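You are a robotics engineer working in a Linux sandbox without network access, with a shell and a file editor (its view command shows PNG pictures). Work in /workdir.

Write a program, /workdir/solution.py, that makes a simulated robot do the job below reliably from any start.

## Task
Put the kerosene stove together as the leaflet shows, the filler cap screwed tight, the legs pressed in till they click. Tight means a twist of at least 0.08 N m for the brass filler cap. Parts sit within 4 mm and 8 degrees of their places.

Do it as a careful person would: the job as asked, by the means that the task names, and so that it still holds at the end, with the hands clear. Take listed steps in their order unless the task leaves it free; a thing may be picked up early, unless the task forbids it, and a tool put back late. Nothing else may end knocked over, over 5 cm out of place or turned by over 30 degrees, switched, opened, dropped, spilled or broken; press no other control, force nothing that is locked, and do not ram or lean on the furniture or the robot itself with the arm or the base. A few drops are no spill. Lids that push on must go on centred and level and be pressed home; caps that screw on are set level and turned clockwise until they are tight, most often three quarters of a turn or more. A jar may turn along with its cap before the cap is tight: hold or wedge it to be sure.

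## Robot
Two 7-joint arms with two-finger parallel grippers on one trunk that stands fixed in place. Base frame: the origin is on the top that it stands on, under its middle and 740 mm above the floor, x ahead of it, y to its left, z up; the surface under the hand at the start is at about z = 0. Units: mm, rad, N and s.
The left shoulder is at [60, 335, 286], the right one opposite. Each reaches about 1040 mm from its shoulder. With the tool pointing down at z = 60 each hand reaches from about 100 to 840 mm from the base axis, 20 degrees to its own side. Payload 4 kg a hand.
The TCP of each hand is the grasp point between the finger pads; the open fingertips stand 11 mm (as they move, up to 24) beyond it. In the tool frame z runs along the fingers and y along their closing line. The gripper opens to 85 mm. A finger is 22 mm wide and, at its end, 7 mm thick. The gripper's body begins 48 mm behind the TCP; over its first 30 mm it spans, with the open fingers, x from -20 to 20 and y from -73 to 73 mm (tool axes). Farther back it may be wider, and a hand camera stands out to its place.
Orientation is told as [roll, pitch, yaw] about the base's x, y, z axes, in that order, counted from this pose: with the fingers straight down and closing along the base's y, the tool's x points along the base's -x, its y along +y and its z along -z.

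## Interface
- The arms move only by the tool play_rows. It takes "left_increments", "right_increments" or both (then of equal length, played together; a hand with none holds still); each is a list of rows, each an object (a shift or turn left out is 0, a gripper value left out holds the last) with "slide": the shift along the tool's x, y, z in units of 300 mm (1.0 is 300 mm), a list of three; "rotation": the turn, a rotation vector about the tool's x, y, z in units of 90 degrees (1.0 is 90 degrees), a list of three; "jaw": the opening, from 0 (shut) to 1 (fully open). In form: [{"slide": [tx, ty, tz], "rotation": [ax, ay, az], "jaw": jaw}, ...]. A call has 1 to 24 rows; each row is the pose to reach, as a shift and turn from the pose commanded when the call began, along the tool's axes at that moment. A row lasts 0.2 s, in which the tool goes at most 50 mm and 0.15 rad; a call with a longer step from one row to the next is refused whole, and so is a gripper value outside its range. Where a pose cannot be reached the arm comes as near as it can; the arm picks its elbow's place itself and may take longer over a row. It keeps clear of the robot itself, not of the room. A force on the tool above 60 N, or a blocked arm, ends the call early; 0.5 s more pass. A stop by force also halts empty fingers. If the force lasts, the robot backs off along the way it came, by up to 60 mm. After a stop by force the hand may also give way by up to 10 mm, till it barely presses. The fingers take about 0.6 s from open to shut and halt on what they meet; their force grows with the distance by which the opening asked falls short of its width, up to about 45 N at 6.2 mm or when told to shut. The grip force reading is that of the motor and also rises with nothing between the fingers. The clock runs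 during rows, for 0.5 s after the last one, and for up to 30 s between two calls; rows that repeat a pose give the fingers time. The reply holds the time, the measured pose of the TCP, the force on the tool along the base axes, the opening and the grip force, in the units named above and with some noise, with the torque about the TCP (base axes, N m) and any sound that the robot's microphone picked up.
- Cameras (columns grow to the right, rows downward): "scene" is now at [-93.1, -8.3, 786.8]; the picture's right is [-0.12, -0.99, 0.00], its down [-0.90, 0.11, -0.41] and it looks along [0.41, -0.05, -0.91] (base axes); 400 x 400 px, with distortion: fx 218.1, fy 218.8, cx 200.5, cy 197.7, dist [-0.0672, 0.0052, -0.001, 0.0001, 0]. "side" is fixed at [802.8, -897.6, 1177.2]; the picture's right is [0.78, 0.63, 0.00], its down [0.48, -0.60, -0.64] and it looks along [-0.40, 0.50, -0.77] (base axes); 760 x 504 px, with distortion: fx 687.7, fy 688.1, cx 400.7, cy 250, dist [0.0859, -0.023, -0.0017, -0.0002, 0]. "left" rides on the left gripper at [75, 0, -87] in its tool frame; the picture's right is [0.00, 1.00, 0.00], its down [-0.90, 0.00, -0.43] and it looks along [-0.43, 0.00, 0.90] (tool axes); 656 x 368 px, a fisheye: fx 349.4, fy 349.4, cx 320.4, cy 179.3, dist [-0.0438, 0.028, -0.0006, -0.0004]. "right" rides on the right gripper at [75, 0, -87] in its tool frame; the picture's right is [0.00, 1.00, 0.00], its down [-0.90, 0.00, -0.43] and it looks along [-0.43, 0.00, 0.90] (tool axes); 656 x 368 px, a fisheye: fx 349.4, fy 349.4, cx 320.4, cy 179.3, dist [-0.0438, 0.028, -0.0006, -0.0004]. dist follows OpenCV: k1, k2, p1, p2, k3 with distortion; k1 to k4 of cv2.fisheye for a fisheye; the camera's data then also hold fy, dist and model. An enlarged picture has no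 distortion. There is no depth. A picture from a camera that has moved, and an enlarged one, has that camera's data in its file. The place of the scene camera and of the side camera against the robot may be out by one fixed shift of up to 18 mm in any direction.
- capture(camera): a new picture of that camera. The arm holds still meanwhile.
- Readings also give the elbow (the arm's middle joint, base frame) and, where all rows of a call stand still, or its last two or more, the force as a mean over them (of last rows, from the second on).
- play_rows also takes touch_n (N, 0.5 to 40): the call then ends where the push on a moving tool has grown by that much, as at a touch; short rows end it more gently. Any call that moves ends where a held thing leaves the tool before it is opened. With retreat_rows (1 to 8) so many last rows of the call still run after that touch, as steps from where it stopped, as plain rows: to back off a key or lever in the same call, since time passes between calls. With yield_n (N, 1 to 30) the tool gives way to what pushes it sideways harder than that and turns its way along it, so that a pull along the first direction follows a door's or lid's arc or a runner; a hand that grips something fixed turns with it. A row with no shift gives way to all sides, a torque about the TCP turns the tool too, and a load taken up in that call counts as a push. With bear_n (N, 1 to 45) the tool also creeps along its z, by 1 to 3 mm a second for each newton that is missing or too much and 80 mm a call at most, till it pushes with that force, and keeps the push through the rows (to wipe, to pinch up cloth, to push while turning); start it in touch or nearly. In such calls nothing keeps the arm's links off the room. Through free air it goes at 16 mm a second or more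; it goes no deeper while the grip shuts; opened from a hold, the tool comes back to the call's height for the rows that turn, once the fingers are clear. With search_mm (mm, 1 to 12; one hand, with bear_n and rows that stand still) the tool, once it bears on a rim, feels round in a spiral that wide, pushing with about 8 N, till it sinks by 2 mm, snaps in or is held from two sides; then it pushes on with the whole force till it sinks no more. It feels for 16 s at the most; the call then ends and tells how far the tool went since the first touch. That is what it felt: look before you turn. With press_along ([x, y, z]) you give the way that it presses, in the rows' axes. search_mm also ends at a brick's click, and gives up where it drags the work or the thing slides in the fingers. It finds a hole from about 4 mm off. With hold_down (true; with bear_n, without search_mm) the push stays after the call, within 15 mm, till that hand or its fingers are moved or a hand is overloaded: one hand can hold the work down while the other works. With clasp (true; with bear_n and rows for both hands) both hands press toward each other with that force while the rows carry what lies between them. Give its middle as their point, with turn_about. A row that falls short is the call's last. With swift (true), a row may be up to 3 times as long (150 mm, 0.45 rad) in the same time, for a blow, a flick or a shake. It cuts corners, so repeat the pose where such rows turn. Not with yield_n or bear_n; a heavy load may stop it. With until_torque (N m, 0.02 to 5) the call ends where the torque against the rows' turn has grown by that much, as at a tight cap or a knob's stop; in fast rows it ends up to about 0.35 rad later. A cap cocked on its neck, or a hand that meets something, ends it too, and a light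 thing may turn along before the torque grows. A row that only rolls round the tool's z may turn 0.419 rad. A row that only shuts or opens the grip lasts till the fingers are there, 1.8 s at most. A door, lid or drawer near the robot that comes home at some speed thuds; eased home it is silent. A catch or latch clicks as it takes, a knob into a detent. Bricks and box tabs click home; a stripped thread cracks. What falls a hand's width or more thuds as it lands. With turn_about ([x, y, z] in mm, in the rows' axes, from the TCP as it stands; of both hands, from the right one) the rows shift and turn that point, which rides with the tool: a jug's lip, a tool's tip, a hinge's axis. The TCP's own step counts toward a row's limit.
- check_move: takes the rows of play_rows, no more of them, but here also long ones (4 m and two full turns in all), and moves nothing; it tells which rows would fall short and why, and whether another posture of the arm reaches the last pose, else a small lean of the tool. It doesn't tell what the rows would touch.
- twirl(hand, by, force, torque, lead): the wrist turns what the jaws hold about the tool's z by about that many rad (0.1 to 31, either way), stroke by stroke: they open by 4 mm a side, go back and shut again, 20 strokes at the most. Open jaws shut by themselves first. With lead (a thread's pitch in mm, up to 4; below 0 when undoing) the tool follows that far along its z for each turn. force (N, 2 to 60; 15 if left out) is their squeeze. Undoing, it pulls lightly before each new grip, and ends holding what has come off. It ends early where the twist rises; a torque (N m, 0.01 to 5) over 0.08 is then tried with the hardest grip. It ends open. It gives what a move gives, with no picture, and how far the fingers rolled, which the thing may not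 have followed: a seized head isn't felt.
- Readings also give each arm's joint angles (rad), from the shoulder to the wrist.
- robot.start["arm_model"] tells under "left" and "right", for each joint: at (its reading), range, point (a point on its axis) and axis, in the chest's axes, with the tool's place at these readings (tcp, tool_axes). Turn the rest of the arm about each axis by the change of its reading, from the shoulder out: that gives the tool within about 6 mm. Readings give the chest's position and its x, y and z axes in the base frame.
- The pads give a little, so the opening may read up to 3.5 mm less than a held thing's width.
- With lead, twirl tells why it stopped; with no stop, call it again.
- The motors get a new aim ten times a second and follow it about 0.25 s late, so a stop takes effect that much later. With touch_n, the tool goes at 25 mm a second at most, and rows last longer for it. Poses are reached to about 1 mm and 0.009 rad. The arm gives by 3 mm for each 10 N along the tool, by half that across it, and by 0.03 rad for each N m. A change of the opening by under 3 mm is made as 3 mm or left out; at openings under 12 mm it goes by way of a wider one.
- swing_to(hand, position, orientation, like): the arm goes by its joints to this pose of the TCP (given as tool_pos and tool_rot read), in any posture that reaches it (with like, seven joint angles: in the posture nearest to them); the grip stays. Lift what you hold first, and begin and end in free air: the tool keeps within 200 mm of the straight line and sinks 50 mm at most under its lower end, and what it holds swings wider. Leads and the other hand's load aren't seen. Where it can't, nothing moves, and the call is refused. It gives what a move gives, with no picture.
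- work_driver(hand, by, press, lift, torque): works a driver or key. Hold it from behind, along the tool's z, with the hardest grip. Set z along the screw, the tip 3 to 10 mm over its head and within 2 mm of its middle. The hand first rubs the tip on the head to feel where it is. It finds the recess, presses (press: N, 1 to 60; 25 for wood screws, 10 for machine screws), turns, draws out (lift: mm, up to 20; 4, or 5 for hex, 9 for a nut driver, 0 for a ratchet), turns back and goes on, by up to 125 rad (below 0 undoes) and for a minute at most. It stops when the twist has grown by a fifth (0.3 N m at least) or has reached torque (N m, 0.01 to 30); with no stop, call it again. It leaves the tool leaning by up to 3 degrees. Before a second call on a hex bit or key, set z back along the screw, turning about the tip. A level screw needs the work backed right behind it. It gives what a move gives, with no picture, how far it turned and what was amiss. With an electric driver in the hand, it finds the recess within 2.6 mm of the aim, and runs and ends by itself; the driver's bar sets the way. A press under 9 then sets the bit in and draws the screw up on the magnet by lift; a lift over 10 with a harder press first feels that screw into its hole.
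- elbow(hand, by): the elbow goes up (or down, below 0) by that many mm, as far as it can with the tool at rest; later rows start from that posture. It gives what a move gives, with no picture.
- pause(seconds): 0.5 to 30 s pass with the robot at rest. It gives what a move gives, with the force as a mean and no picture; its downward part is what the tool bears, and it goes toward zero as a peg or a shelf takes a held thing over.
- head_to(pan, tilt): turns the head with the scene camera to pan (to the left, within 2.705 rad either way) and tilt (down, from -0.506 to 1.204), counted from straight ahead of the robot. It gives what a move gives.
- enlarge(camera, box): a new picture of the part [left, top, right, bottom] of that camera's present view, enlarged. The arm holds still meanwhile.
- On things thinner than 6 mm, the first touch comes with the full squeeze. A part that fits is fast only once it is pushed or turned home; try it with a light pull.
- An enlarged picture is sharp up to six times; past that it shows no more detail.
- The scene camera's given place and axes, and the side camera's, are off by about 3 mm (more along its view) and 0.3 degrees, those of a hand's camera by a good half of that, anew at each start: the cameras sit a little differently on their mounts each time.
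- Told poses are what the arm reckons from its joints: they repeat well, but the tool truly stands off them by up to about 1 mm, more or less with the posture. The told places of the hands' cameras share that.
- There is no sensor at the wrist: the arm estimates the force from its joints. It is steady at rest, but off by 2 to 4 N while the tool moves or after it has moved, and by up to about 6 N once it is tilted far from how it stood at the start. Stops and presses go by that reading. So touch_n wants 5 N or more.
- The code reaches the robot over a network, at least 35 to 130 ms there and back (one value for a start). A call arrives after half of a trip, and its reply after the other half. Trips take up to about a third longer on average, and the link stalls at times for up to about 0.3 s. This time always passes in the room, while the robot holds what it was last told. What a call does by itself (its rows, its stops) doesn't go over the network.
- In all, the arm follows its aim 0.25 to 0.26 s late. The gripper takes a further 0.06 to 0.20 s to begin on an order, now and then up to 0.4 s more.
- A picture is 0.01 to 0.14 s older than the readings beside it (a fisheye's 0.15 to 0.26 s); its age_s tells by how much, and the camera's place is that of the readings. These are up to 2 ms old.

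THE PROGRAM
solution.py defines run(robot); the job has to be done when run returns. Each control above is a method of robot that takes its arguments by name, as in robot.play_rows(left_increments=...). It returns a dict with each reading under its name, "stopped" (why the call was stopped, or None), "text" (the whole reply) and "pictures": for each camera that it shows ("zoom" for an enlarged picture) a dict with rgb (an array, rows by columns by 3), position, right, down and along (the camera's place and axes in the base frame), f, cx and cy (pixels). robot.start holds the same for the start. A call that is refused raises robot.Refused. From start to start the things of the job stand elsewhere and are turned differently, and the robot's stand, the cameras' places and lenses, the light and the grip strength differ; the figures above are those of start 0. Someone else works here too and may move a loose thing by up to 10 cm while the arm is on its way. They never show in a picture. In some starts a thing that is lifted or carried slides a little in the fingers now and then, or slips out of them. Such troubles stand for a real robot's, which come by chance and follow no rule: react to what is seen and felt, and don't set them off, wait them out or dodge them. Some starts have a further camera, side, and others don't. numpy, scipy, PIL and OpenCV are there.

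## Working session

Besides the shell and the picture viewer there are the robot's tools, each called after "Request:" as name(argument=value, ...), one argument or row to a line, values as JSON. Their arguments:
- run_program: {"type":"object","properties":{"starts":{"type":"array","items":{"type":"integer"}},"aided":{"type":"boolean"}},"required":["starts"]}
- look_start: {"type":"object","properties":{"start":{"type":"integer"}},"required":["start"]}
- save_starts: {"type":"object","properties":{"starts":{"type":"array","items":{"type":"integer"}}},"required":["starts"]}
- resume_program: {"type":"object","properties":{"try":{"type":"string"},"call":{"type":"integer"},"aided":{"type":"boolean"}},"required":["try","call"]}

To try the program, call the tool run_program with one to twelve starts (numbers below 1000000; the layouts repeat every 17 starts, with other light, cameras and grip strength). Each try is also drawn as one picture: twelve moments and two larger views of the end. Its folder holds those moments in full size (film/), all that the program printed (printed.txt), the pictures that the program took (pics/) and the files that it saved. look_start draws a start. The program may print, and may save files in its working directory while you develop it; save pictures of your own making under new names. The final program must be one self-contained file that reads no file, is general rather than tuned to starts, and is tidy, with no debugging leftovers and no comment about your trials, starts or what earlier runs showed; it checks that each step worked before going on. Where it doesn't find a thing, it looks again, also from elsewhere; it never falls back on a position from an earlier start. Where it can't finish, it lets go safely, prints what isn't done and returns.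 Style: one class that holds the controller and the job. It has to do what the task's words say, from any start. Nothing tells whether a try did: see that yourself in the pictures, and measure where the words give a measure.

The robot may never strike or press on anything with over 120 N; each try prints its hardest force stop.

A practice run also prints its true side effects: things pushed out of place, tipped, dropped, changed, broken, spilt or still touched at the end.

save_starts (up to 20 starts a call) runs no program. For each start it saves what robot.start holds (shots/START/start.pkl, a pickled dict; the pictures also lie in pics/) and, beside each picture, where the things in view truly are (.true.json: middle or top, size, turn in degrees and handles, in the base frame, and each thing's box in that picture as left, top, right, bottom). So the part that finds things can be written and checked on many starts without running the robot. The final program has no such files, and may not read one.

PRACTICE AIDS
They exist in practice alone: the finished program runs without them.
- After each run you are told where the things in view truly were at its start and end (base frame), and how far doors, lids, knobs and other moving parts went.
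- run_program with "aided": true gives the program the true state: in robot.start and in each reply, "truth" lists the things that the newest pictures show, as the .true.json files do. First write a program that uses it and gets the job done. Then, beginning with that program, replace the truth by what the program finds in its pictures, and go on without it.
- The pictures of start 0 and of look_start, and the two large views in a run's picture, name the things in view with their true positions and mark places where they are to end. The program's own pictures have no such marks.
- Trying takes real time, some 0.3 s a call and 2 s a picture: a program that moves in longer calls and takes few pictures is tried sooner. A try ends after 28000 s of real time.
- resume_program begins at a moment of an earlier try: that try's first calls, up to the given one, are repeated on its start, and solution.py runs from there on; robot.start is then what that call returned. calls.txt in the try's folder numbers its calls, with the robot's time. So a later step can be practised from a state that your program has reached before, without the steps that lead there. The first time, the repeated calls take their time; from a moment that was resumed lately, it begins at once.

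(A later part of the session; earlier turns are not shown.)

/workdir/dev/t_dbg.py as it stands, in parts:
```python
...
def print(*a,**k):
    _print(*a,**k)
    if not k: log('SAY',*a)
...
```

Request:
run_program(
  starts=[106,107,108,109,110,111],
)

```text
start 106: the program ran to its end; ended at 1309 s after 713 calls; force stops 0; side effects: none; picture: runs/047_start106/film.png
truly, at the start (base frame, mm): stiff wick middle [219.0, 353.0, 33.0], turned -76.0 degrees; stiff wick middle [257.0, 363.0, 33.0], turned -76.0 degrees; stiff wick middle [228.0, 314.0, 33.0], turned -76.0 degrees; stiff wick middle [267.0, 324.0, 33.0], turned -76.0 degrees; stiff wick middle [238.0, 276.0, 33.0], turned -76.0 degrees; stiff wick middle [277.0, 285.0, 33.0], turned -76.0 degrees; narrow flame tube middle [325.0, 407.0, 40.0], turned 103.0 degrees; brass flame spreader middle [462.0, 555.0, 13.0], turned 23.0 degrees; wide flame tube middle [460.0, 395.0, 44.0], turned 53.0 degrees; stove top ring middle [377.0, -136.0, 8.0], turned -90.0 degrees; iron pot rest middle [135.0, -15.0, 15.0], turned -173.0 degrees; iron pot rest middle [54.0, -217.0, 15.0], turned 32.0 degrees; iron pot rest middle [165.0, -246.0, 15.0], turned 132.0 degrees; brass filler cap middle [239.0, 463.0, 9.0], turned -159.0 degrees; stove leg middle [252.0, -95.0, 74.0], turned -103.0 degrees; stove leg middle [242.0, -139.0, 74.0], turned -103.0 degrees
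truly, at the end (base frame, mm): stiff wick middle [292.0, 65.0, 79.0], turned 15.0 degrees; stiff wick middle [321.0, 82.0, 79.0], turned 132.0 degrees; stiff wick middle [263.0, 116.0, 79.0], turned -90.0 degrees; stiff wick middle [263.0, 82.0, 79.0], turned -90.0 degrees; stiff wick middle [292.0, 133.0, 79.0], turned -90.0 degrees; stiff wick middle [321.0, 115.0, 79.0], turned -90.0 degrees; narrow flame tube middle [293.0, 98.0, 119.0], turned 44.0 degrees; brass flame spreader middle [293.0, 98.0, 165.0], turned -57.0 degrees; wide flame tube middle [293.0, 99.0, 123.0], turned 6.0 degrees; stove top ring middle [292.0, 99.0, 184.0], turned -90.0 degrees; iron pot rest middle [323.0, 152.0, 197.0], turned 60.0 degrees; iron pot rest middle [323.0, 46.0, 197.0], turned -60.0 degrees; iron pot rest middle [232.0, 98.0, 197.0], turned 179.0 degrees; brass filler cap middle [206.0, 99.0, 59.0], turned 144.0 degrees; stove leg middle [367.0, 99.0, 120.0], turned -31.0 degrees; stove leg middle [255.0, 164.0, 120.0], turned 90.0 degrees
the spreader slipped out of the left hand
The stove is together.

start 107: the program ran to its end; ended at 1189 s after 634 calls; force stops 0; side effects: none; picture: runs/047_start107/film.png
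truly, at the start (base frame, mm): stiff wick middle [241.0, 346.0, 33.0], turned -66.0 degrees; stiff wick middle [278.0, 362.0, 33.0], turned -66.0 degrees; stiff wick middle [257.0, 309.0, 33.0], turned -66.0 degrees; stiff wick middle [293.0, 325.0, 33.0], turned -66.0 degrees; stiff wick middle [273.0, 273.0, 33.0], turned -66.0 degrees; stiff wick middle [309.0, 289.0, 33.0], turned -66.0 degrees; narrow flame tube middle [443.0, 310.0, 40.0], turned 64.0 degrees; brass flame spreader middle [512.0, 500.0, 13.0], turned 110.0 degrees; wide flame tube middle [574.0, 391.0, 44.0], turned 22.0 degrees; stove top ring middle [377.0, -136.0, 8.0], turned -90.0 degrees; iron pot rest middle [338.0, -389.0, 15.0], turned -149.0 degrees; iron pot rest middle [203.0, -238.0, 15.0], turned -95.0 degrees; iron pot rest middle [256.0, -324.0, 15.0], turned 81.0 degrees; stove leg middle [184.0, -48.0, 74.0], turned -83.0 degrees; stove leg middle [190.0, -93.0, 74.0], turned -83.0 degrees; stove leg middle [195.0, -137.0, 74.0], turned -83.0 degrees
truly, at the end (base frame, mm): stiff wick middle [289.0, 64.0, 79.0], turned -15.0 degrees; stiff wick middle [318.0, 81.0, 79.0], turned 31.0 degrees; stiff wick middle [259.0, 116.0, 79.0], turned -76.0 degrees; stiff wick middle [260.0, 82.0, 79.0], turned 52.0 degrees; stiff wick middle [319.0, 116.0, 79.0], turned -76.0 degrees; stiff wick middle [289.0, 133.0, 79.0], turned -76.0 degrees; narrow flame tube middle [289.0, 99.0, 119.0], turned 18.0 degrees; brass flame spreader middle [290.0, 99.0, 165.0], turned 49.0 degrees; wide flame tube middle [290.0, 99.0, 123.0], turned -23.0 degrees; stove top ring middle [289.0, 99.0, 184.0], turned 29.0 degrees; iron pot rest middle [318.0, 46.0, 197.0], turned -61.0 degrees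; iron pot rest middle [320.0, 150.0, 197.0], turned 59.0 degrees; iron pot rest middle [229.0, 100.0, 197.0], turned 179.0 degrees; brass filler cap middle [203.0, 99.0, 59.0], turned 35.0 degrees; stove leg middle [364.0, 98.0, 120.0], turned 31.0 degrees; stove leg middle [252.0, 164.0, 120.0], turned 90.0 degrees
the cap is not where it was
The stove is together.

start 108: the program ran to its end; ended at 1374 s after 725 calls; force stops 0; side effects: none; picture: runs/047_start108/film.png
truly, at the start (base frame, mm): stiff wick middle [164.0, 323.0, 33.0], turned -125.0 degrees; stiff wick middle [196.0, 300.0, 33.0], turned -125.0 degrees; stiff wick middle [141.0, 291.0, 33.0], turned -125.0 degrees; stiff wick middle [173.0, 268.0, 33.0], turned -125.0 degrees; stiff wick middle [118.0, 258.0, 33.0], turned -125.0 degrees; stiff wick middle [150.0, 235.0, 33.0], turned -125.0 degrees; narrow flame tube middle [384.0, 289.0, 40.0], turned -144.0 degrees; brass flame spreader middle [41.0, 431.0, 13.0], turned -43.0 degrees; wide flame tube middle [363.0, 406.0, 44.0], turned 55.0 degrees; stove top ring middle [341.0, -101.0, 8.0], turned -90.0 degrees; iron pot rest middle [177.0, -323.0, 15.0], turned 141.0 degrees; iron pot rest middle [29.0, -106.0, 15.0], turned -41.0 degrees; iron pot rest middle [121.0, -211.0, 15.0], turned -66.0 degrees; brass filler cap middle [138.0, 520.0, 9.0], turned -96.0 degrees; stove leg middle [146.0, 23.0, 74.0], turned -119.0 degrees; stove leg middle [124.0, -17.0, 74.0], turned -119.0 degrees
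truly, at the end (base frame, mm): stiff wick middle [284.0, 117.0, 79.0], turned -63.0 degrees; stiff wick middle [226.0, 151.0, 79.0], turned -135.0 degrees; stiff wick middle [255.0, 99.0, 79.0], turned -60.0 degrees; stiff wick middle [255.0, 167.0, 79.0], turned -135.0 degrees; stiff wick middle [226.0, 117.0, 79.0], turned -90.0 degrees; stiff wick middle [285.0, 150.0, 79.0], turned -139.0 degrees; narrow flame tube middle [255.0, 133.0, 119.0], turned 171.0 degrees; brass flame spreader middle [256.0, 134.0, 165.0], turned 137.0 degrees; wide flame tube middle [255.0, 134.0, 123.0], turned -1.0 degrees; stove top ring middle [255.0, 134.0, 184.0], turned 30.0 degrees; iron pot rest middle [285.0, 82.0, 197.0], turned -60.0 degrees; iron pot rest middle [286.0, 186.0, 197.0], turned 59.0 degrees; iron pot rest middle [194.0, 134.0, 197.0], turned 180.0 degrees; brass filler cap middle [169.0, 134.0, 59.0], turned 178.0 degrees; stove leg middle [330.0, 134.0, 120.0], turned -150.0 degrees; stove leg middle [218.0, 199.0, 120.0], turned -30.0 degrees
The stove is together.

start 109: the program ran to its end; ended at 1296 s after 695 calls; force stops 0; side effects: none; picture: runs/047_start109/film.png
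truly, at the start (base frame, mm): stiff wick middle [352.0, 198.0, 33.0], turned -92.0 degrees; stiff wick middle [392.0, 197.0, 33.0], turned -92.0 degrees; stiff wick middle [351.0, 158.0, 33.0], turned -92.0 degrees; stiff wick middle [391.0, 157.0, 33.0], turned -92.0 degrees; stiff wick middle [349.0, 118.0, 33.0], turned -92.0 degrees; stiff wick middle [389.0, 117.0, 33.0], turned -92.0 degrees; narrow flame tube middle [524.0, 45.0, 40.0], turned 115.0 degrees; brass flame spreader middle [212.0, 415.0, 13.0], turned 4.0 degrees; wide flame tube middle [524.0, 216.0, 44.0], turned 144.0 degrees; stove top ring middle [377.0, -278.0, 8.0], turned -90.0 degrees; iron pot rest middle [130.0, -139.0, 15.0], turned 108.0 degrees; iron pot rest middle [306.0, -504.0, 15.0], turned 9.0 degrees; iron pot rest middle [225.0, -414.0, 15.0], turned 156.0 degrees; brass filler cap middle [93.0, 85.0, 9.0], turned -23.0 degrees; stove leg middle [161.0, -229.0, 74.0], turned -57.0 degrees; stove leg middle [186.0, -266.0, 74.0], turned -57.0 degrees
truly, at the end (base frame, mm): stiff wick middle [292.0, -77.0, 79.0], turned -135.0 degrees; stiff wick middle [321.0, -61.0, 79.0], turned -120.0 degrees; stiff wick middle [262.0, -26.0, 79.0], turned -120.0 degrees; stiff wick middle [262.0, -60.0, 79.0], turned -120.0 degrees; stiff wick middle [321.0, -26.0, 79.0], turned -105.0 degrees; stiff wick middle [292.0, -10.0, 79.0], turned -120.0 degrees; narrow flame tube middle [293.0, -43.0, 119.0], turned 85.0 degrees; brass flame spreader middle [293.0, -43.0, 165.0], turned 94.0 degrees; wide flame tube middle [293.0, -44.0, 123.0], turned 99.0 degrees; stove top ring middle [292.0, -43.0, 184.0], turned -89.0 degrees; iron pot rest middle [321.0, 10.0, 197.0], turned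 61.0 degrees; iron pot rest middle [323.0, -95.0, 197.0], turned -59.0 degrees; iron pot rest middle [232.0, -44.0, 197.0], turned -179.0 degrees; brass filler cap middle [206.0, -44.0, 59.0], turned -49.0 degrees; stove leg middle [367.0, -43.0, 120.0], turned 14.0 degrees; stove leg middle [254.0, 22.0, 120.0], turned 75.0 degrees
The stove is together.

start 110: the program ran to its end; ended at 1309 s after 686 calls; force stops 0; side effects: none; picture: runs/047_start110/film.png
truly, at the start (base frame, mm): stiff wick middle [103.0, 250.0, 33.0], turned -74.0 degrees; stiff wick middle [142.0, 261.0, 33.0], turned -74.0 degrees; stiff wick middle [114.0, 212.0, 33.0], turned -74.0 degrees; stiff wick middle [153.0, 223.0, 33.0], turned -74.0 degrees; stiff wick middle [125.0, 174.0, 33.0], turned -74.0 degrees; stiff wick middle [164.0, 185.0, 33.0], turned -74.0 degrees; narrow flame tube middle [413.0, 212.0, 40.0], turned 69.0 degrees; brass flame spreader middle [248.0, 500.0, 13.0], turned 113.0 degrees; wide flame tube middle [402.0, 384.0, 44.0], turned -47.0 degrees; stove top ring middle [377.0, -207.0, 8.0], turned -90.0 degrees; iron pot rest middle [227.0, -326.0, 15.0], turned 128.0 degrees; iron pot rest middle [386.0, -450.0, 15.0], turned -13.0 degrees; iron pot rest middle [295.0, -440.0, 15.0], turned 16.0 degrees; brass filler cap middle [179.0, 398.0, 9.0], turned -131.0 degrees; stove leg middle [216.0, -149.0, 74.0], turned -107.0 degrees; stove leg middle [203.0, -192.0, 74.0], turned -107.0 degrees
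truly, at the end (base frame, mm): stiff wick middle [320.0, 11.0, 79.0], turned -61.0 degrees; stiff wick middle [291.0, -5.0, 79.0], turned 30.0 degrees; stiff wick middle [261.0, 12.0, 79.0], turned -105.0 degrees; stiff wick middle [262.0, 46.0, 79.0], turned -91.0 degrees; stiff wick middle [291.0, 62.0, 79.0], turned -91.0 degrees; stiff wick middle [321.0, 45.0, 79.0], turned -91.0 degrees; narrow flame tube middle [292.0, 28.0, 119.0], turned 38.0 degrees; brass flame spreader middle [291.0, 28.0, 165.0], turned 23.0 degrees; wide flame tube middle [292.0, 28.0, 123.0], turned -105.0 degrees; stove top ring middle [291.0, 29.0, 184.0], turned -91.0 degrees; iron pot rest middle [322.0, 80.0, 197.0], turned 58.0 degrees; iron pot rest middle [320.0, -24.0, 197.0], turned -62.0 degrees; iron pot rest middle [230.0, 31.0, 197.0], turned 179.0 degrees; brass filler cap middle [205.0, 29.0, 59.0], turned -165.0 degrees; stove leg middle [366.0, 28.0, 120.0], turned -31.0 degrees; stove leg middle [254.0, 94.0, 120.0], turned 76.0 degrees
the cap is not where it was
The stove is together.

start 111: the program ran to its end; ended at 1202 s after 658 calls; force stops 0; side effects: none; picture: runs/047_start111/film.png
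truly, at the start (base frame, mm): stiff wick middle [280.0, 306.0, 33.0], turned -110.0 degrees; stiff wick middle [317.0, 292.0, 33.0], turned -110.0 degrees; stiff wick middle [266.0, 269.0, 33.0], turned -110.0 degrees; stiff wick middle [303.0, 255.0, 33.0], turned -110.0 degrees; stiff wick middle [252.0, 231.0, 33.0], turned -110.0 degrees; stiff wick middle [289.0, 217.0, 33.0], turned -110.0 degrees; narrow flame tube middle [318.0, 422.0, 40.0], turned 163.0 degrees; brass flame spreader middle [451.0, 390.0, 13.0], turned 71.0 degrees; wide flame tube middle [533.0, 204.0, 44.0], turned -140.0 degrees; stove top ring middle [377.0, -207.0, 8.0], turned -90.0 degrees; iron pot rest middle [155.0, -222.0, 15.0], turned 145.0 degrees; iron pot rest middle [145.0, -86.0, 15.0], turned 112.0 degrees; iron pot rest middle [228.0, -440.0, 15.0], turned -134.0 degrees; brass filler cap middle [140.0, 359.0, 9.0], turned -18.0 degrees; stove leg middle [235.0, -143.0, 74.0], turned -89.0 degrees; stove leg middle [235.0, -188.0, 74.0], turned -89.0 degrees
truly, at the end (base frame, mm): stiff wick middle [321.0, 10.0, 79.0], turned -135.0 degrees; stiff wick middle [292.0, -6.0, 79.0], turned -120.0 degrees; stiff wick middle [263.0, 45.0, 79.0], turned -120.0 degrees; stiff wick middle [291.0, 61.0, 79.0], turned -120.0 degrees; narrow flame tube middle [292.0, 27.0, 119.0], turned 89.0 degrees; brass flame spreader middle [293.0, 26.0, 165.0], turned 12.0 degrees; wide flame tube middle [292.0, 28.0, 123.0], turned 176.0 degrees; stove top ring middle [292.0, 28.0, 184.0], turned -89.0 degrees; iron pot rest middle [232.0, 27.0, 197.0], turned -179.0 degrees; iron pot rest middle [321.0, 80.0, 197.0], turned 60.0 degrees; iron pot rest middle [324.0, -23.0, 197.0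], turned -59.0 degrees; brass filler cap middle [206.0, 28.0, 59.0], turned -29.0 degrees; stove leg middle [367.0, 28.0, 120.0], turned 30.0 degrees; stove leg middle [254.0, 93.0, 120.0], turned 75.0 degrees; stove leg middle [255.0, -37.0, 120.0], turned 91.0 degrees; leaflet middle [582.0, -263.0, 133.0], turned -100.0 degrees
The stove is together.
```

Request:
run_program(
  starts=[112,113,114,115,116,117],
)

```text
start 112: the program ran to its end; ended at 1449 s after 715 calls; force stops 0; side effects: none; picture: runs/048_start112/film.png
truly, at the start (base frame, mm): stiff wick middle [113.0, -4.0, 33.0], turned -82.0 degrees; stiff wick middle [152.0, 2.0, 33.0], turned -82.0 degrees; stiff wick middle [118.0, -44.0, 33.0], turned -82.0 degrees; stiff wick middle [158.0, -38.0, 33.0], turned -82.0 degrees; stiff wick middle [124.0, -83.0, 33.0], turned -82.0 degrees; stiff wick middle [163.0, -78.0, 33.0], turned -82.0 degrees; narrow flame tube middle [466.0, -88.0, 40.0], turned 52.0 degrees; brass flame spreader middle [269.0, 146.0, 13.0], turned -49.0 degrees; wide flame tube middle [388.0, 84.0, 44.0], turned -77.0 degrees; stove top ring middle [377.0, -419.0, 8.0], turned -90.0 degrees; iron pot rest middle [284.0, -571.0, 15.0], turned 108.0 degrees; iron pot rest middle [32.0, -421.0, 15.0], turned 152.0 degrees; iron pot rest middle [249.0, -624.0, 15.0], turned 85.0 degrees; brass filler cap middle [50.0, 86.0, 9.0], turned -71.0 degrees; stove leg middle [206.0, -350.0, 74.0], turned -71.0 degrees; stove leg middle [220.0, -393.0, 74.0], turned -71.0 degrees
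truly, at the end (base frame, mm): stiff wick middle [322.0, -201.0, 79.0], turned 45.0 degrees; stiff wick middle [292.0, -218.0, 79.0], turned -75.0 degrees; stiff wick middle [263.0, -201.0, 79.0], turned -46.0 degrees; stiff wick middle [293.0, -150.0, 79.0], turned -76.0 degrees; stiff wick middle [263.0, -167.0, 79.0], turned -75.0 degrees; stiff wick middle [322.0, -167.0, 79.0], turned -76.0 degrees; narrow flame tube middle [293.0, -184.0, 119.0], turned 36.0 degrees; brass flame spreader middle [294.0, -184.0, 165.0], turned -79.0 degrees; wide flame tube middle [292.0, -183.0, 123.0], turned 30.0 degrees; stove top ring middle [292.0, -184.0, 184.0], turned -89.0 degrees; iron pot rest middle [322.0, -131.0, 197.0], turned 60.0 degrees; iron pot rest middle [323.0, -236.0, 197.0], turned -60.0 degrees; iron pot rest middle [232.0, -184.0, 197.0], turned 180.0 degrees; brass filler cap middle [206.0, -183.0, 59.0], turned -143.0 degrees; stove leg middle [367.0, -184.0, 120.0], turned -105.0 degrees; stove leg middle [255.0, -118.0, 120.0], turned -45.0 degrees
The stove is together.

start 113: the program ran to its end; ended at 1323 s after 703 calls; force stops 0; side effects: none; picture: runs/048_start113/film.png
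truly, at the start (base frame, mm): stiff wick middle [175.0, 166.0, 33.0], turned -110.0 degrees; stiff wick middle [213.0, 152.0, 33.0], turned -110.0 degrees; stiff wick middle [162.0, 128.0, 33.0], turned -110.0 degrees; stiff wick middle [199.0, 114.0, 33.0], turned -110.0 degrees; stiff wick middle [148.0, 91.0, 33.0], turned -110.0 degrees; stiff wick middle [185.0, 77.0, 33.0], turned -110.0 degrees; narrow flame tube middle [275.0, 352.0, 40.0], turned 173.0 degrees; brass flame spreader middle [427.0, 380.0, 13.0], turned 133.0 degrees; wide flame tube middle [462.0, 259.0, 44.0], turned -60.0 degrees; stove top ring middle [412.0, -242.0, 8.0], turned -90.0 degrees; iron pot rest middle [323.0, -394.0, 15.0], turned -34.0 degrees; iron pot rest middle [266.0, -432.0, 15.0], turned -47.0 degrees; iron pot rest middle [285.0, -327.0, 15.0], turned -45.0 degrees; brass filler cap middle [357.0, 322.0, 9.0], turned 160.0 degrees; stove leg middle [230.0, -167.0, 74.0], turned -94.0 degrees; stove leg middle [227.0, -211.0, 74.0], turned -94.0 degrees
truly, at the end (base frame, mm): stiff wick middle [358.0, -24.0, 79.0], turned -159.0 degrees; stiff wick middle [299.0, 10.0, 79.0], turned -135.0 degrees; stiff wick middle [329.0, -41.0, 79.0], turned -135.0 degrees; stiff wick middle [329.0, 27.0, 79.0], turned -136.0 degrees; stiff wick middle [299.0, -24.0, 79.0], turned -136.0 degrees; stiff wick middle [358.0, 10.0, 79.0], turned -136.0 degrees; narrow flame tube middle [329.0, -7.0, 119.0], turned 143.0 degrees; brass flame spreader middle [329.0, -7.0, 165.0], turned 73.0 degrees; wide flame tube middle [329.0, -8.0, 123.0], turned -105.0 degrees; stove top ring middle [328.0, -7.0, 184.0], turned -90.0 degrees; iron pot rest middle [268.0, -8.0, 197.0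], turned -180.0 degrees; iron pot rest middle [360.0, -60.0, 197.0], turned -60.0 degrees; iron pot rest middle [359.0, 45.0, 197.0], turned 61.0 degrees; brass filler cap middle [242.0, -7.0, 59.0], turned 104.0 degrees; stove leg middle [403.0, -7.0, 120.0], turned -30.0 degrees; stove leg middle [291.0, 58.0, 120.0], turned 76.0 degrees
the leg does not sit in its place
the rest slipped out of the right hand
The stove is together.

start 114: the program ran to its end; ended at 1341 s after 729 calls; force stops 0; side effects: none; picture: runs/048_start114/film.png
truly, at the start (base frame, mm): stiff wick middle [218.0, 325.0, 33.0], turned -113.0 degrees; stiff wick middle [255.0, 310.0, 33.0], turned -113.0 degrees; stiff wick middle [202.0, 288.0, 33.0], turned -113.0 degrees; stiff wick middle [239.0, 273.0, 33.0], turned -113.0 degrees; stiff wick middle [187.0, 251.0, 33.0], turned -113.0 degrees; stiff wick middle [224.0, 236.0, 33.0], turned -113.0 degrees; narrow flame tube middle [379.0, 237.0, 40.0], turned -128.0 degrees; brass flame spreader middle [326.0, 412.0, 13.0], turned 163.0 degrees; wide flame tube middle [485.0, 334.0, 44.0], turned 131.0 degrees; stove top ring middle [377.0, -207.0, 8.0], turned -90.0 degrees; iron pot rest middle [276.0, -324.0, 15.0], turned -46.0 degrees; iron pot rest middle [237.0, -348.0, 15.0], turned -107.0 degrees; iron pot rest middle [263.0, -411.0, 15.0], turned 42.0 degrees; brass filler cap middle [286.0, 473.0, 9.0], turned 8.0 degrees; stove leg middle [252.0, -163.0, 74.0], turned -127.0 degrees; stove leg middle [225.0, -199.0, 74.0], turned -127.0 degrees
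truly, at the end (base frame, mm): stiff wick middle [321.0, 11.0, 79.0], turned -135.0 degrees; stiff wick middle [291.0, -6.0, 79.0], turned -138.0 degrees; stiff wick middle [263.0, 11.0, 79.0], turned -135.0 degrees; stiff wick middle [263.0, 45.0, 79.0], turned -121.0 degrees; stiff wick middle [292.0, 62.0, 79.0], turned -135.0 degrees; stiff wick middle [321.0, 45.0, 79.0], turned -135.0 degrees; narrow flame tube middle [292.0, 28.0, 119.0], turned -129.0 degrees; brass flame spreader middle [292.0, 27.0, 165.0], turned 88.0 degrees; wide flame tube middle [291.0, 27.0, 123.0], turned 88.0 degrees; stove top ring middle [292.0, 28.0, 184.0], turned -91.0 degrees; iron pot rest middle [323.0, 79.0, 197.0], turned 59.0 degrees; iron pot rest middle [232.0, 29.0, 197.0], turned 180.0 degrees; iron pot rest middle [321.0, -24.0, 197.0], turned -61.0 degrees; brass filler cap middle [206.0, 28.0, 59.0], turned -51.0 degrees; stove leg middle [367.0, 28.0, 120.0], turned -30.0 degrees; stove leg middle [254.0, 93.0, 120.0], turned -45.0 degrees
The stove is together.

start 115: the program ran to its end; ended at 1185 s after 635 calls; force stops 0; side effects: none; picture: runs/048_start115/film.png
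truly, at the start (base frame, mm): stiff wick middle [133.0, 267.0, 33.0], turned -64.0 degrees; stiff wick middle [169.0, 285.0, 33.0], turned -64.0 degrees; stiff wick middle [151.0, 231.0, 33.0], turned -64.0 degrees; stiff wick middle [187.0, 249.0, 33.0], turned -64.0 degrees; stiff wick middle [168.0, 195.0, 33.0], turned -64.0 degrees; stiff wick middle [204.0, 213.0, 33.0], turned -64.0 degrees; narrow flame tube middle [499.0, 313.0, 40.0], turned -49.0 degrees; brass flame spreader middle [522.0, 219.0, 13.0], turned -72.0 degrees; wide flame tube middle [338.0, 381.0, 44.0], turned 57.0 degrees; stove top ring middle [412.0, -171.0, 8.0], turned -90.0 degrees; iron pot rest middle [115.0, -169.0, 15.0], turned 91.0 degrees; iron pot rest middle [406.0, -421.0, 15.0], turned 88.0 degrees; iron pot rest middle [152.0, -238.0, 15.0], turned 169.0 degrees; brass filler cap middle [240.0, 301.0, 9.0], turned -55.0 degrees; stove leg middle [185.0, -42.0, 74.0], turned -91.0 degrees; stove leg middle [184.0, -87.0, 74.0], turned -91.0 degrees
truly, at the end (base frame, mm): stiff wick middle [356.0, 47.0, 79.0], turned -60.0 degrees; stiff wick middle [327.0, 30.0, 79.0], turned 15.0 degrees; stiff wick middle [297.0, 47.0, 79.0], turned -90.0 degrees; stiff wick middle [297.0, 81.0, 79.0], turned -75.0 degrees; stiff wick middle [326.0, 98.0, 79.0], turned -90.0 degrees; stiff wick middle [355.0, 81.0, 79.0], turned -90.0 degrees; narrow flame tube middle [327.0, 63.0, 119.0], turned -93.0 degrees; brass flame spreader middle [327.0, 63.0, 165.0], turned -103.0 degrees; wide flame tube middle [326.0, 64.0, 123.0], turned 24.0 degrees; stove top ring middle [326.0, 64.0, 184.0], turned -90.0 degrees; iron pot rest middle [356.0, 116.0, 197.0], turned 60.0 degrees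; iron pot rest middle [356.0, 12.0, 197.0], turned -59.0 degrees; iron pot rest middle [266.0, 63.0, 197.0], turned -180.0 degrees; brass filler cap middle [240.0, 64.0, 59.0], turned -113.0 degrees; stove leg middle [401.0, 63.0, 120.0], turned 30.0 degrees; stove leg middle [289.0, 129.0, 120.0], turned 75.0 degrees
The stove is together.

start 116: the program ran to its end; ended at 1312 s after 696 calls; force stops 0; side effects: none; picture: runs/048_start116/film.png
truly, at the start (base frame, mm): stiff wick middle [106.0, 250.0, 33.0], turned -117.0 degrees; stiff wick middle [142.0, 232.0, 33.0], turned -117.0 degrees; stiff wick middle [88.0, 214.0, 33.0], turned -117.0 degrees; stiff wick middle [124.0, 196.0, 33.0], turned -117.0 degrees; stiff wick middle [71.0, 178.0, 33.0], turned -117.0 degrees; stiff wick middle [106.0, 160.0, 33.0], turned -117.0 degrees; narrow flame tube middle [420.0, 201.0, 40.0], turned 154.0 degrees; brass flame spreader middle [255.0, 348.0, 13.0], turned -44.0 degrees; wide flame tube middle [388.0, 332.0, 44.0], turned 141.0 degrees; stove top ring middle [377.0, -207.0, 8.0], turned -90.0 degrees; iron pot rest middle [262.0, -423.0, 15.0], turned -33.0 degrees; iron pot rest middle [143.0, -281.0, 15.0], turned 172.0 degrees; iron pot rest middle [214.0, -303.0, 15.0], turned 24.0 degrees; brass filler cap middle [487.0, 439.0, 9.0], turned -156.0 degrees; stove leg middle [134.0, -96.0, 74.0], turned -109.0 degrees; stove leg middle [120.0, -138.0, 74.0], turned -109.0 degrees
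truly, at the end (base frame, mm): stiff wick middle [320.0, 12.0, 79.0], turned -105.0 degrees; stiff wick middle [262.0, 46.0, 79.0], turned -136.0 degrees; stiff wick middle [291.0, -5.0, 79.0], turned 38.0 degrees; stiff wick middle [291.0, 62.0, 79.0], turned -135.0 degrees; stiff wick middle [262.0, 12.0, 79.0], turned -150.0 degrees; stiff wick middle [321.0, 45.0, 79.0], turned -151.0 degrees; narrow flame tube middle [291.0, 28.0, 119.0], turned 124.0 degrees; brass flame spreader middle [292.0, 29.0, 165.0], turned -59.0 degrees; wide flame tube middle [291.0, 29.0, 123.0], turned 65.0 degrees; stove top ring middle [291.0, 29.0, 184.0], turned -91.0 degrees; iron pot rest middle [321.0, -24.0, 197.0], turned -61.0 degrees; iron pot rest middle [231.0, 29.0, 197.0], turned 180.0 degrees; iron pot rest middle [322.0, 80.0, 197.0], turned 60.0 degrees; brass filler cap middle [205.0, 29.0, 59.0], turned 130.0 degrees; stove leg middle [366.0, 28.0, 120.0], turned -34.0 degrees; stove leg middle [254.0, 94.0, 120.0], turned 74.0 degrees
the rest slipped out of the left hand
The stove is together.

start 117: the program ran to its end; ended at 1216 s after 629 calls; force stops 0; side effects: none; picture: runs/048_start117/film.png
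truly, at the start (base frame, mm): stiff wick middle [203.0, 285.0, 33.0], turned -124.0 degrees; stiff wick middle [236.0, 263.0, 33.0], turned -124.0 degrees; stiff wick middle [181.0, 252.0, 33.0], turned -124.0 degrees; stiff wick middle [214.0, 230.0, 33.0], turned -124.0 degrees; stiff wick middle [159.0, 219.0, 33.0], turned -124.0 degrees; stiff wick middle [192.0, 197.0, 33.0], turned -124.0 degrees; narrow flame tube middle [316.0, 305.0, 40.0], turned -118.0 degrees; brass flame spreader middle [271.0, 415.0, 13.0], turned -5.0 degrees; wide flame tube middle [480.0, 295.0, 44.0], turned 127.0 degrees; stove top ring middle [377.0, -207.0, 8.0], turned -90.0 degrees; iron pot rest middle [175.0, -407.0, 15.0], turned 19.0 degrees; iron pot rest middle [334.0, -419.0, 15.0], turned -72.0 degrees; iron pot rest middle [245.0, -390.0, 15.0], turned 180.0 degrees; brass filler cap middle [306.0, 488.0, 9.0], turned 125.0 degrees; stove leg middle [144.0, -58.0, 74.0], turned -53.0 degrees; stove leg middle [172.0, -94.0, 74.0], turned -53.0 degrees
truly, at the end (base frame, mm): stiff wick middle [321.0, 12.0, 79.0], turned -150.0 degrees; stiff wick middle [291.0, -5.0, 79.0], turned -150.0 degrees; stiff wick middle [292.0, 63.0, 79.0], turned -135.0 degrees; stiff wick middle [263.0, 46.0, 79.0], turned -135.0 degrees; narrow flame tube middle [292.0, 29.0, 119.0], turned -134.0 degrees; brass flame spreader middle [292.0, 29.0, 165.0], turned -20.0 degrees; wide flame tube middle [292.0, 28.0, 123.0], turned 66.0 degrees; stove top ring middle [292.0, 29.0, 184.0], turned -91.0 degrees; iron pot rest middle [231.0, 29.0, 197.0], turned 179.0 degrees; iron pot rest middle [322.0, -24.0, 197.0], turned -61.0 degrees; iron pot rest middle [322.0, 80.0, 197.0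], turned 59.0 degrees; brass filler cap middle [206.0, 29.0, 59.0], turned 37.0 degrees; stove leg middle [255.0, 94.0, 120.0], turned 89.0 degrees; stove leg middle [367.0, 28.0, 120.0], turned 14.0 degrees; stove leg middle [254.0, -36.0, 120.0], turned 119.0 degrees; leaflet middle [590.0, -241.0, 133.0], turned -96.0 degrees
The stove is together.
```

```bash
cd /workdir/runs; ls 048_start113; head -c 1200 048_start113/calls.txt; echo; for d in 047_* 048_*; do echo $d snaps $(grep -c -i snap $d/calls.txt) twirls $(grep -c twirl $d/calls.txt) thud $(grep -c -i thud $d/calls.txt) crack $(grep -c -i crack $d/calls.txt); done; grep twirl 048_start113/calls.txt | cut -c1-400; ls 048_start113/film; md5sum ../solution.py
```

```text
calls.txt
film
film.png
pics
printed.txt
solution.py
1 1.0 s play_rows
2 2.4 s play_rows
3 3.3 s play_rows
4 4.6 s play_rows
5 8.2 s swing_to
6 9.2 s pause
7 9.3 s capture
8 12.6 s swing_to
9 13.6 s pause
10 13.7 s capture
11 17.1 s swing_to
12 18.1 s pause
13 18.2 s capture
14 19.1 s play_rows
15 21.5 s swing_to
16 23.6 s swing_to
17 24.4 s play_rows
18 25.5 s pause
19 25.5 s capture
20 29.1 s swing_to
21 32.4 s swing_to
22 33.5 s pause
23 33.5 s capture
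24 36.6 s swing_to
25 39.6 s swing_to
26 40.6 s pause
27 40.7 s capture
28 44.3 s swing_to
29 47.8 s swing_to
30 48.9 s pause
31 48.9 s capture
32 52.1 s swing_to
33 55.0 s swing_to
34 56.1 s pause
35 56.1 s capture
36 70.0 s swing_to
37 72.2 s swing_to
38 73.2 s pause
39 73.3 s enlarge
40 88.4 s swing_to
41 89.5 s pause
42 89.5 s enlarge
43 96.5 s swing_to
44 98.8 s swing_to
45 105.6 s swing_to
46 106.4 s swing_to
47 107.5 s pause
48 107.5 s enlarge
49 114.5 s swing_to
50 115.7 s pause
51 115.8 s enlarge
52 122.6 s swing_to
53 123.7 s pause
54 123.7 s enlarge
55 127.8 s swing_to
56 130.4 s swing_to
57 132.7 s swing_to
58 139.5 s swing_to
59 140.6 s pause
60 140.6 s enlarge
61 147.6 s swing_to
62 148.6 s pause
63 148.7 s enlarge
64 155.7 s swing_to
65 156.7 s pause
66 156.8 s enlarg
047_start106 snaps 0 twirls 1 thud 0 crack 0
047_start107 snaps 0 twirls 1 thud 0 crack 0
047_start108 snaps 0 twirls 1 thud 0 crack 0
047_start109 snaps 0 twirls 1 thud 0 crack 0
047_start110 snaps 0 twirls 1 thud 0 crack 0
047_start111 snaps 0 twirls 1 thud 0 crack 0
048_start112 snaps 0 twirls 1 thud 0 crack 0
048_start113 snaps 0 twirls 1 thud 0 crack 0
048_start114 snaps 0 twirls 1 thud 0 crack 0
048_start115 snaps 0 twirls 1 thud 0 crack 0
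048_start116 snaps 0 twirls 1 thud 0 crack 0
048_start117 snaps 0 twirls 1 thud 0 crack 0
163 384.3 s twirl
00_0s.png
01_40s.png
02_106s.png
03_156s.png
04_243s.png
05_342s.png
06_427s.png
07_589s.png
08_810s.png
09_1008s.png
10_1178s.png
11_1323s.png
8bb62d8f62b8f4f8e588308068df7985  ../solution.py
```

View /workdir/runs/048_start113/film.png

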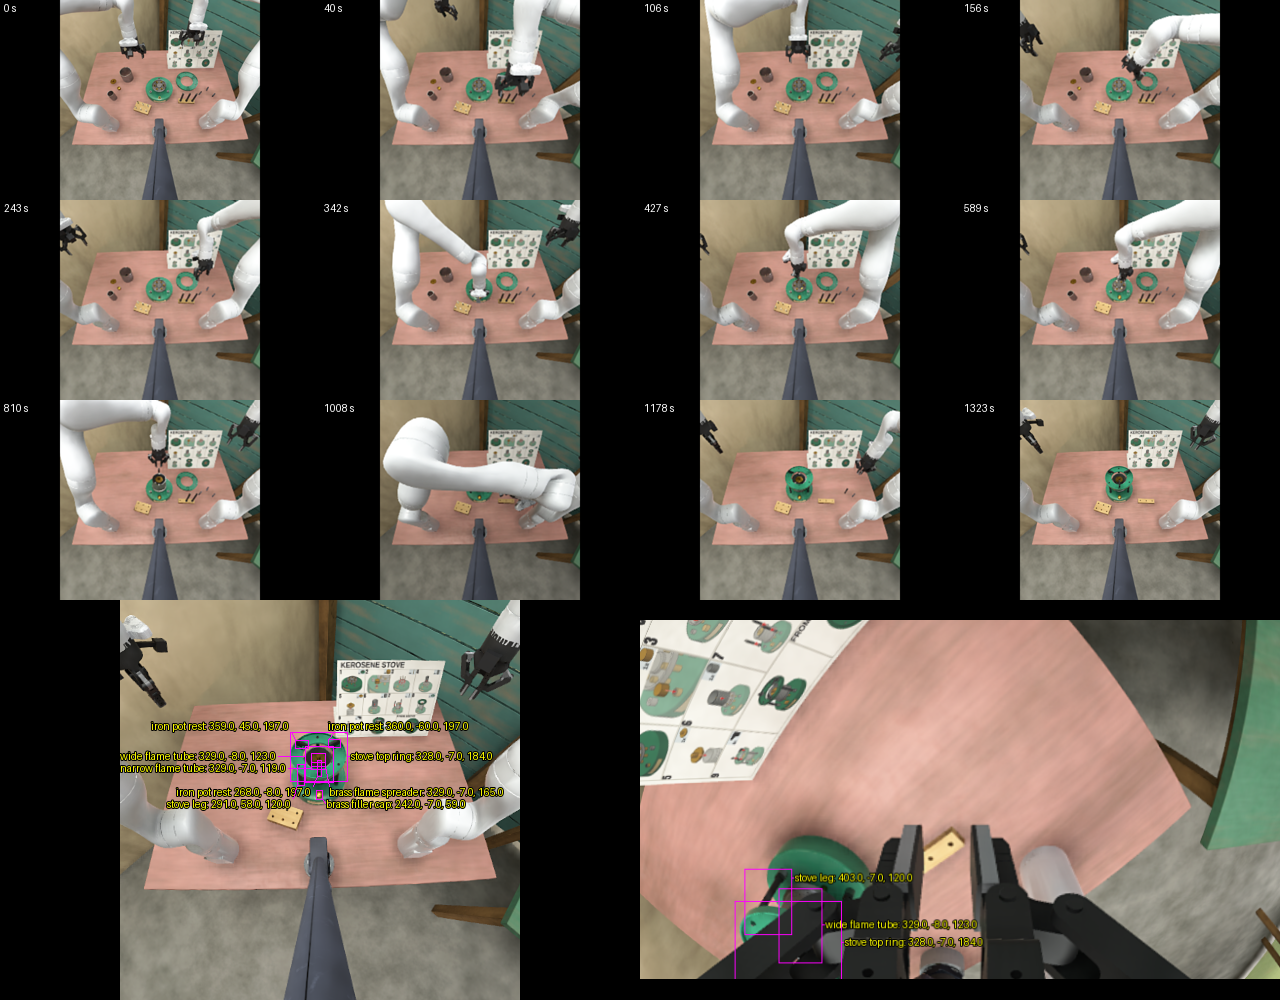

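```bash
cd /workdir/runs; python3 - <<'E'
import glob,cv2,numpy as np
tiles=[]
for d in sorted(glob.glob('047_*'))+sorted(glob.glob('048_*')):
    f=sorted(glob.glob(d+'/film/*.png'))[-1]; im=cv2.imread(f); 
    p=[x for x in sorted(glob.glob(d+'/pics/*.png'))]
    z=cv2.imread(p[-1])
    print(d,im.shape,p[-1],z.shape,len(p))
    a=cv2.resize(im[40:260,90:310] if 0 else im,(300,300),interpolation=cv2.INTER_AREA); b=cv2.resize(z,(300,300),interpolation=cv2.INTER_AREA)
    t=np.hstack([a,b]); cv2.putText(t,d[-3:],(4,20),0,0.7,(0,255,255),2); tiles.append(t)
cv2.imwrite('/tmp/ends.png',np.vstack([np.hstack(tiles[i:i+3]) for i in range(0,12,3)]))
E
ls 048_start113/pics | grep png | sed -n '90,135p' | tr '\n' ' '
```

```text
047_start106 (400, 640, 3) 047_start106/pics/767_zoom.png (656, 656, 3) 130
047_start107 (400, 640, 3) 047_start107/pics/683_zoom.png (656, 656, 3) 123
047_start108 (400, 640, 3) 047_start108/pics/777_zoom.png (656, 656, 3) 127
047_start109 (400, 640, 3) 047_start109/pics/748_zoom.png (656, 656, 3) 122
047_start110 (400, 640, 3) 047_start110/pics/738_zoom.png (656, 656, 3) 126
047_start111 (400, 640, 3) 047_start111/pics/709_zoom.png (656, 656, 3) 118
048_start112 (400, 640, 3) 048_start112/pics/768_zoom.png (656, 656, 3) 127
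048_start113 (400, 640, 3) 048_start113/pics/756_zoom.png (656, 656, 3) 131
048_start114 (400, 640, 3) 048_start114/pics/782_zoom.png (656, 656, 3) 129
048_start115 (400, 640, 3) 048_start115/pics/685_zoom.png (656, 656, 3) 119
048_start116 (400, 640, 3) 048_start116/pics/746_zoom.png (656, 656, 3) 126
048_start117 (400, 640, 3) 048_start117/pics/681_zoom.png (656, 656, 3) 118
543_zoom.png 551_zoom.png 554_right.png 557_zoom.png 565_zoom.png 568_zoom.png 577_zoom.png 588_zoom.png 593_zoom.png 596_zoom.png 609_zoom.png 612_zoom.png 619_zoom.png 629_zoom.png 630_zoom.png 637_zoom.png 640_zoom.png 647_zoom.png 652_zoom.png 655_zoom.png 659_zoom.png 660_zoom.png 665_zoom.png 668_zoom.png 678_right.png 681_zoom.png 688_zoom.png 691_zoom.png 699_zoom.png 705_zoom.png 708_zoom.png 713_zoom.png 714_zoom.png 720_zoom.png 723_zoom.png 733_zoom.png 738_zoom.png 744_zoom.png 747_zoom.png 751_zoom.png 752_zoom.png 756_zoom.png 
```

View /tmp/ends.png

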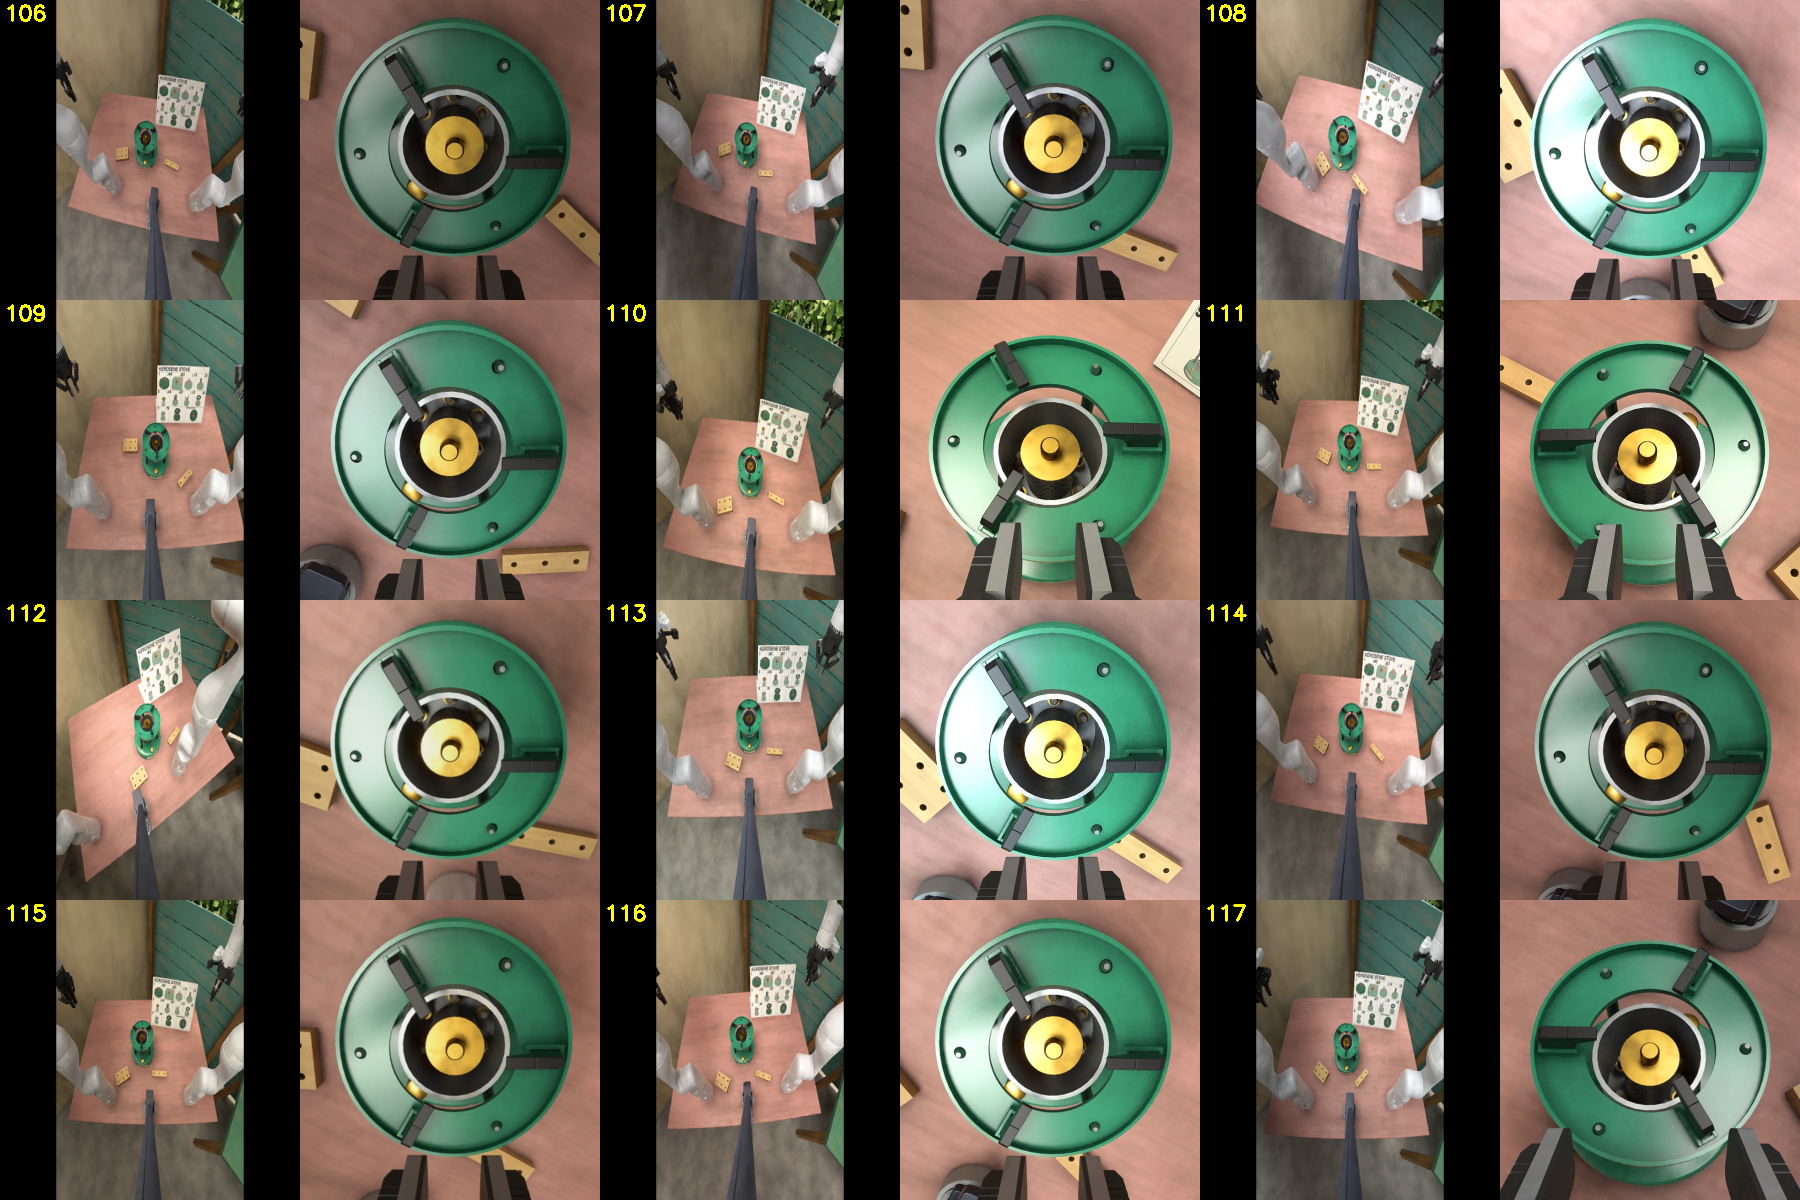

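```bash
cd /workdir/runs; python3 - <<'E'
import glob,cv2,numpy as np,os
p=sorted(glob.glob('048_start113/pics/*.png'))
p=[x for x in p if 525<=int(os.path.basename(x)[:3])<=631]
t=[]
for x in p:
    im=cv2.resize(cv2.imread(x),(300,300),interpolation=cv2.INTER_AREA); cv2.putText(im,os.path.basename(x)[:3],(4,20),0,0.7,(0,255,255),2); t.append(im)
while len(t)%6: t.append(np.zeros_like(t[0]))
cv2.imwrite('/tmp/leg.png',np.vstack([np.hstack(t[i:i+6]) for i in range(0,len(t),6)]))
E
```

```text
(no output)
```

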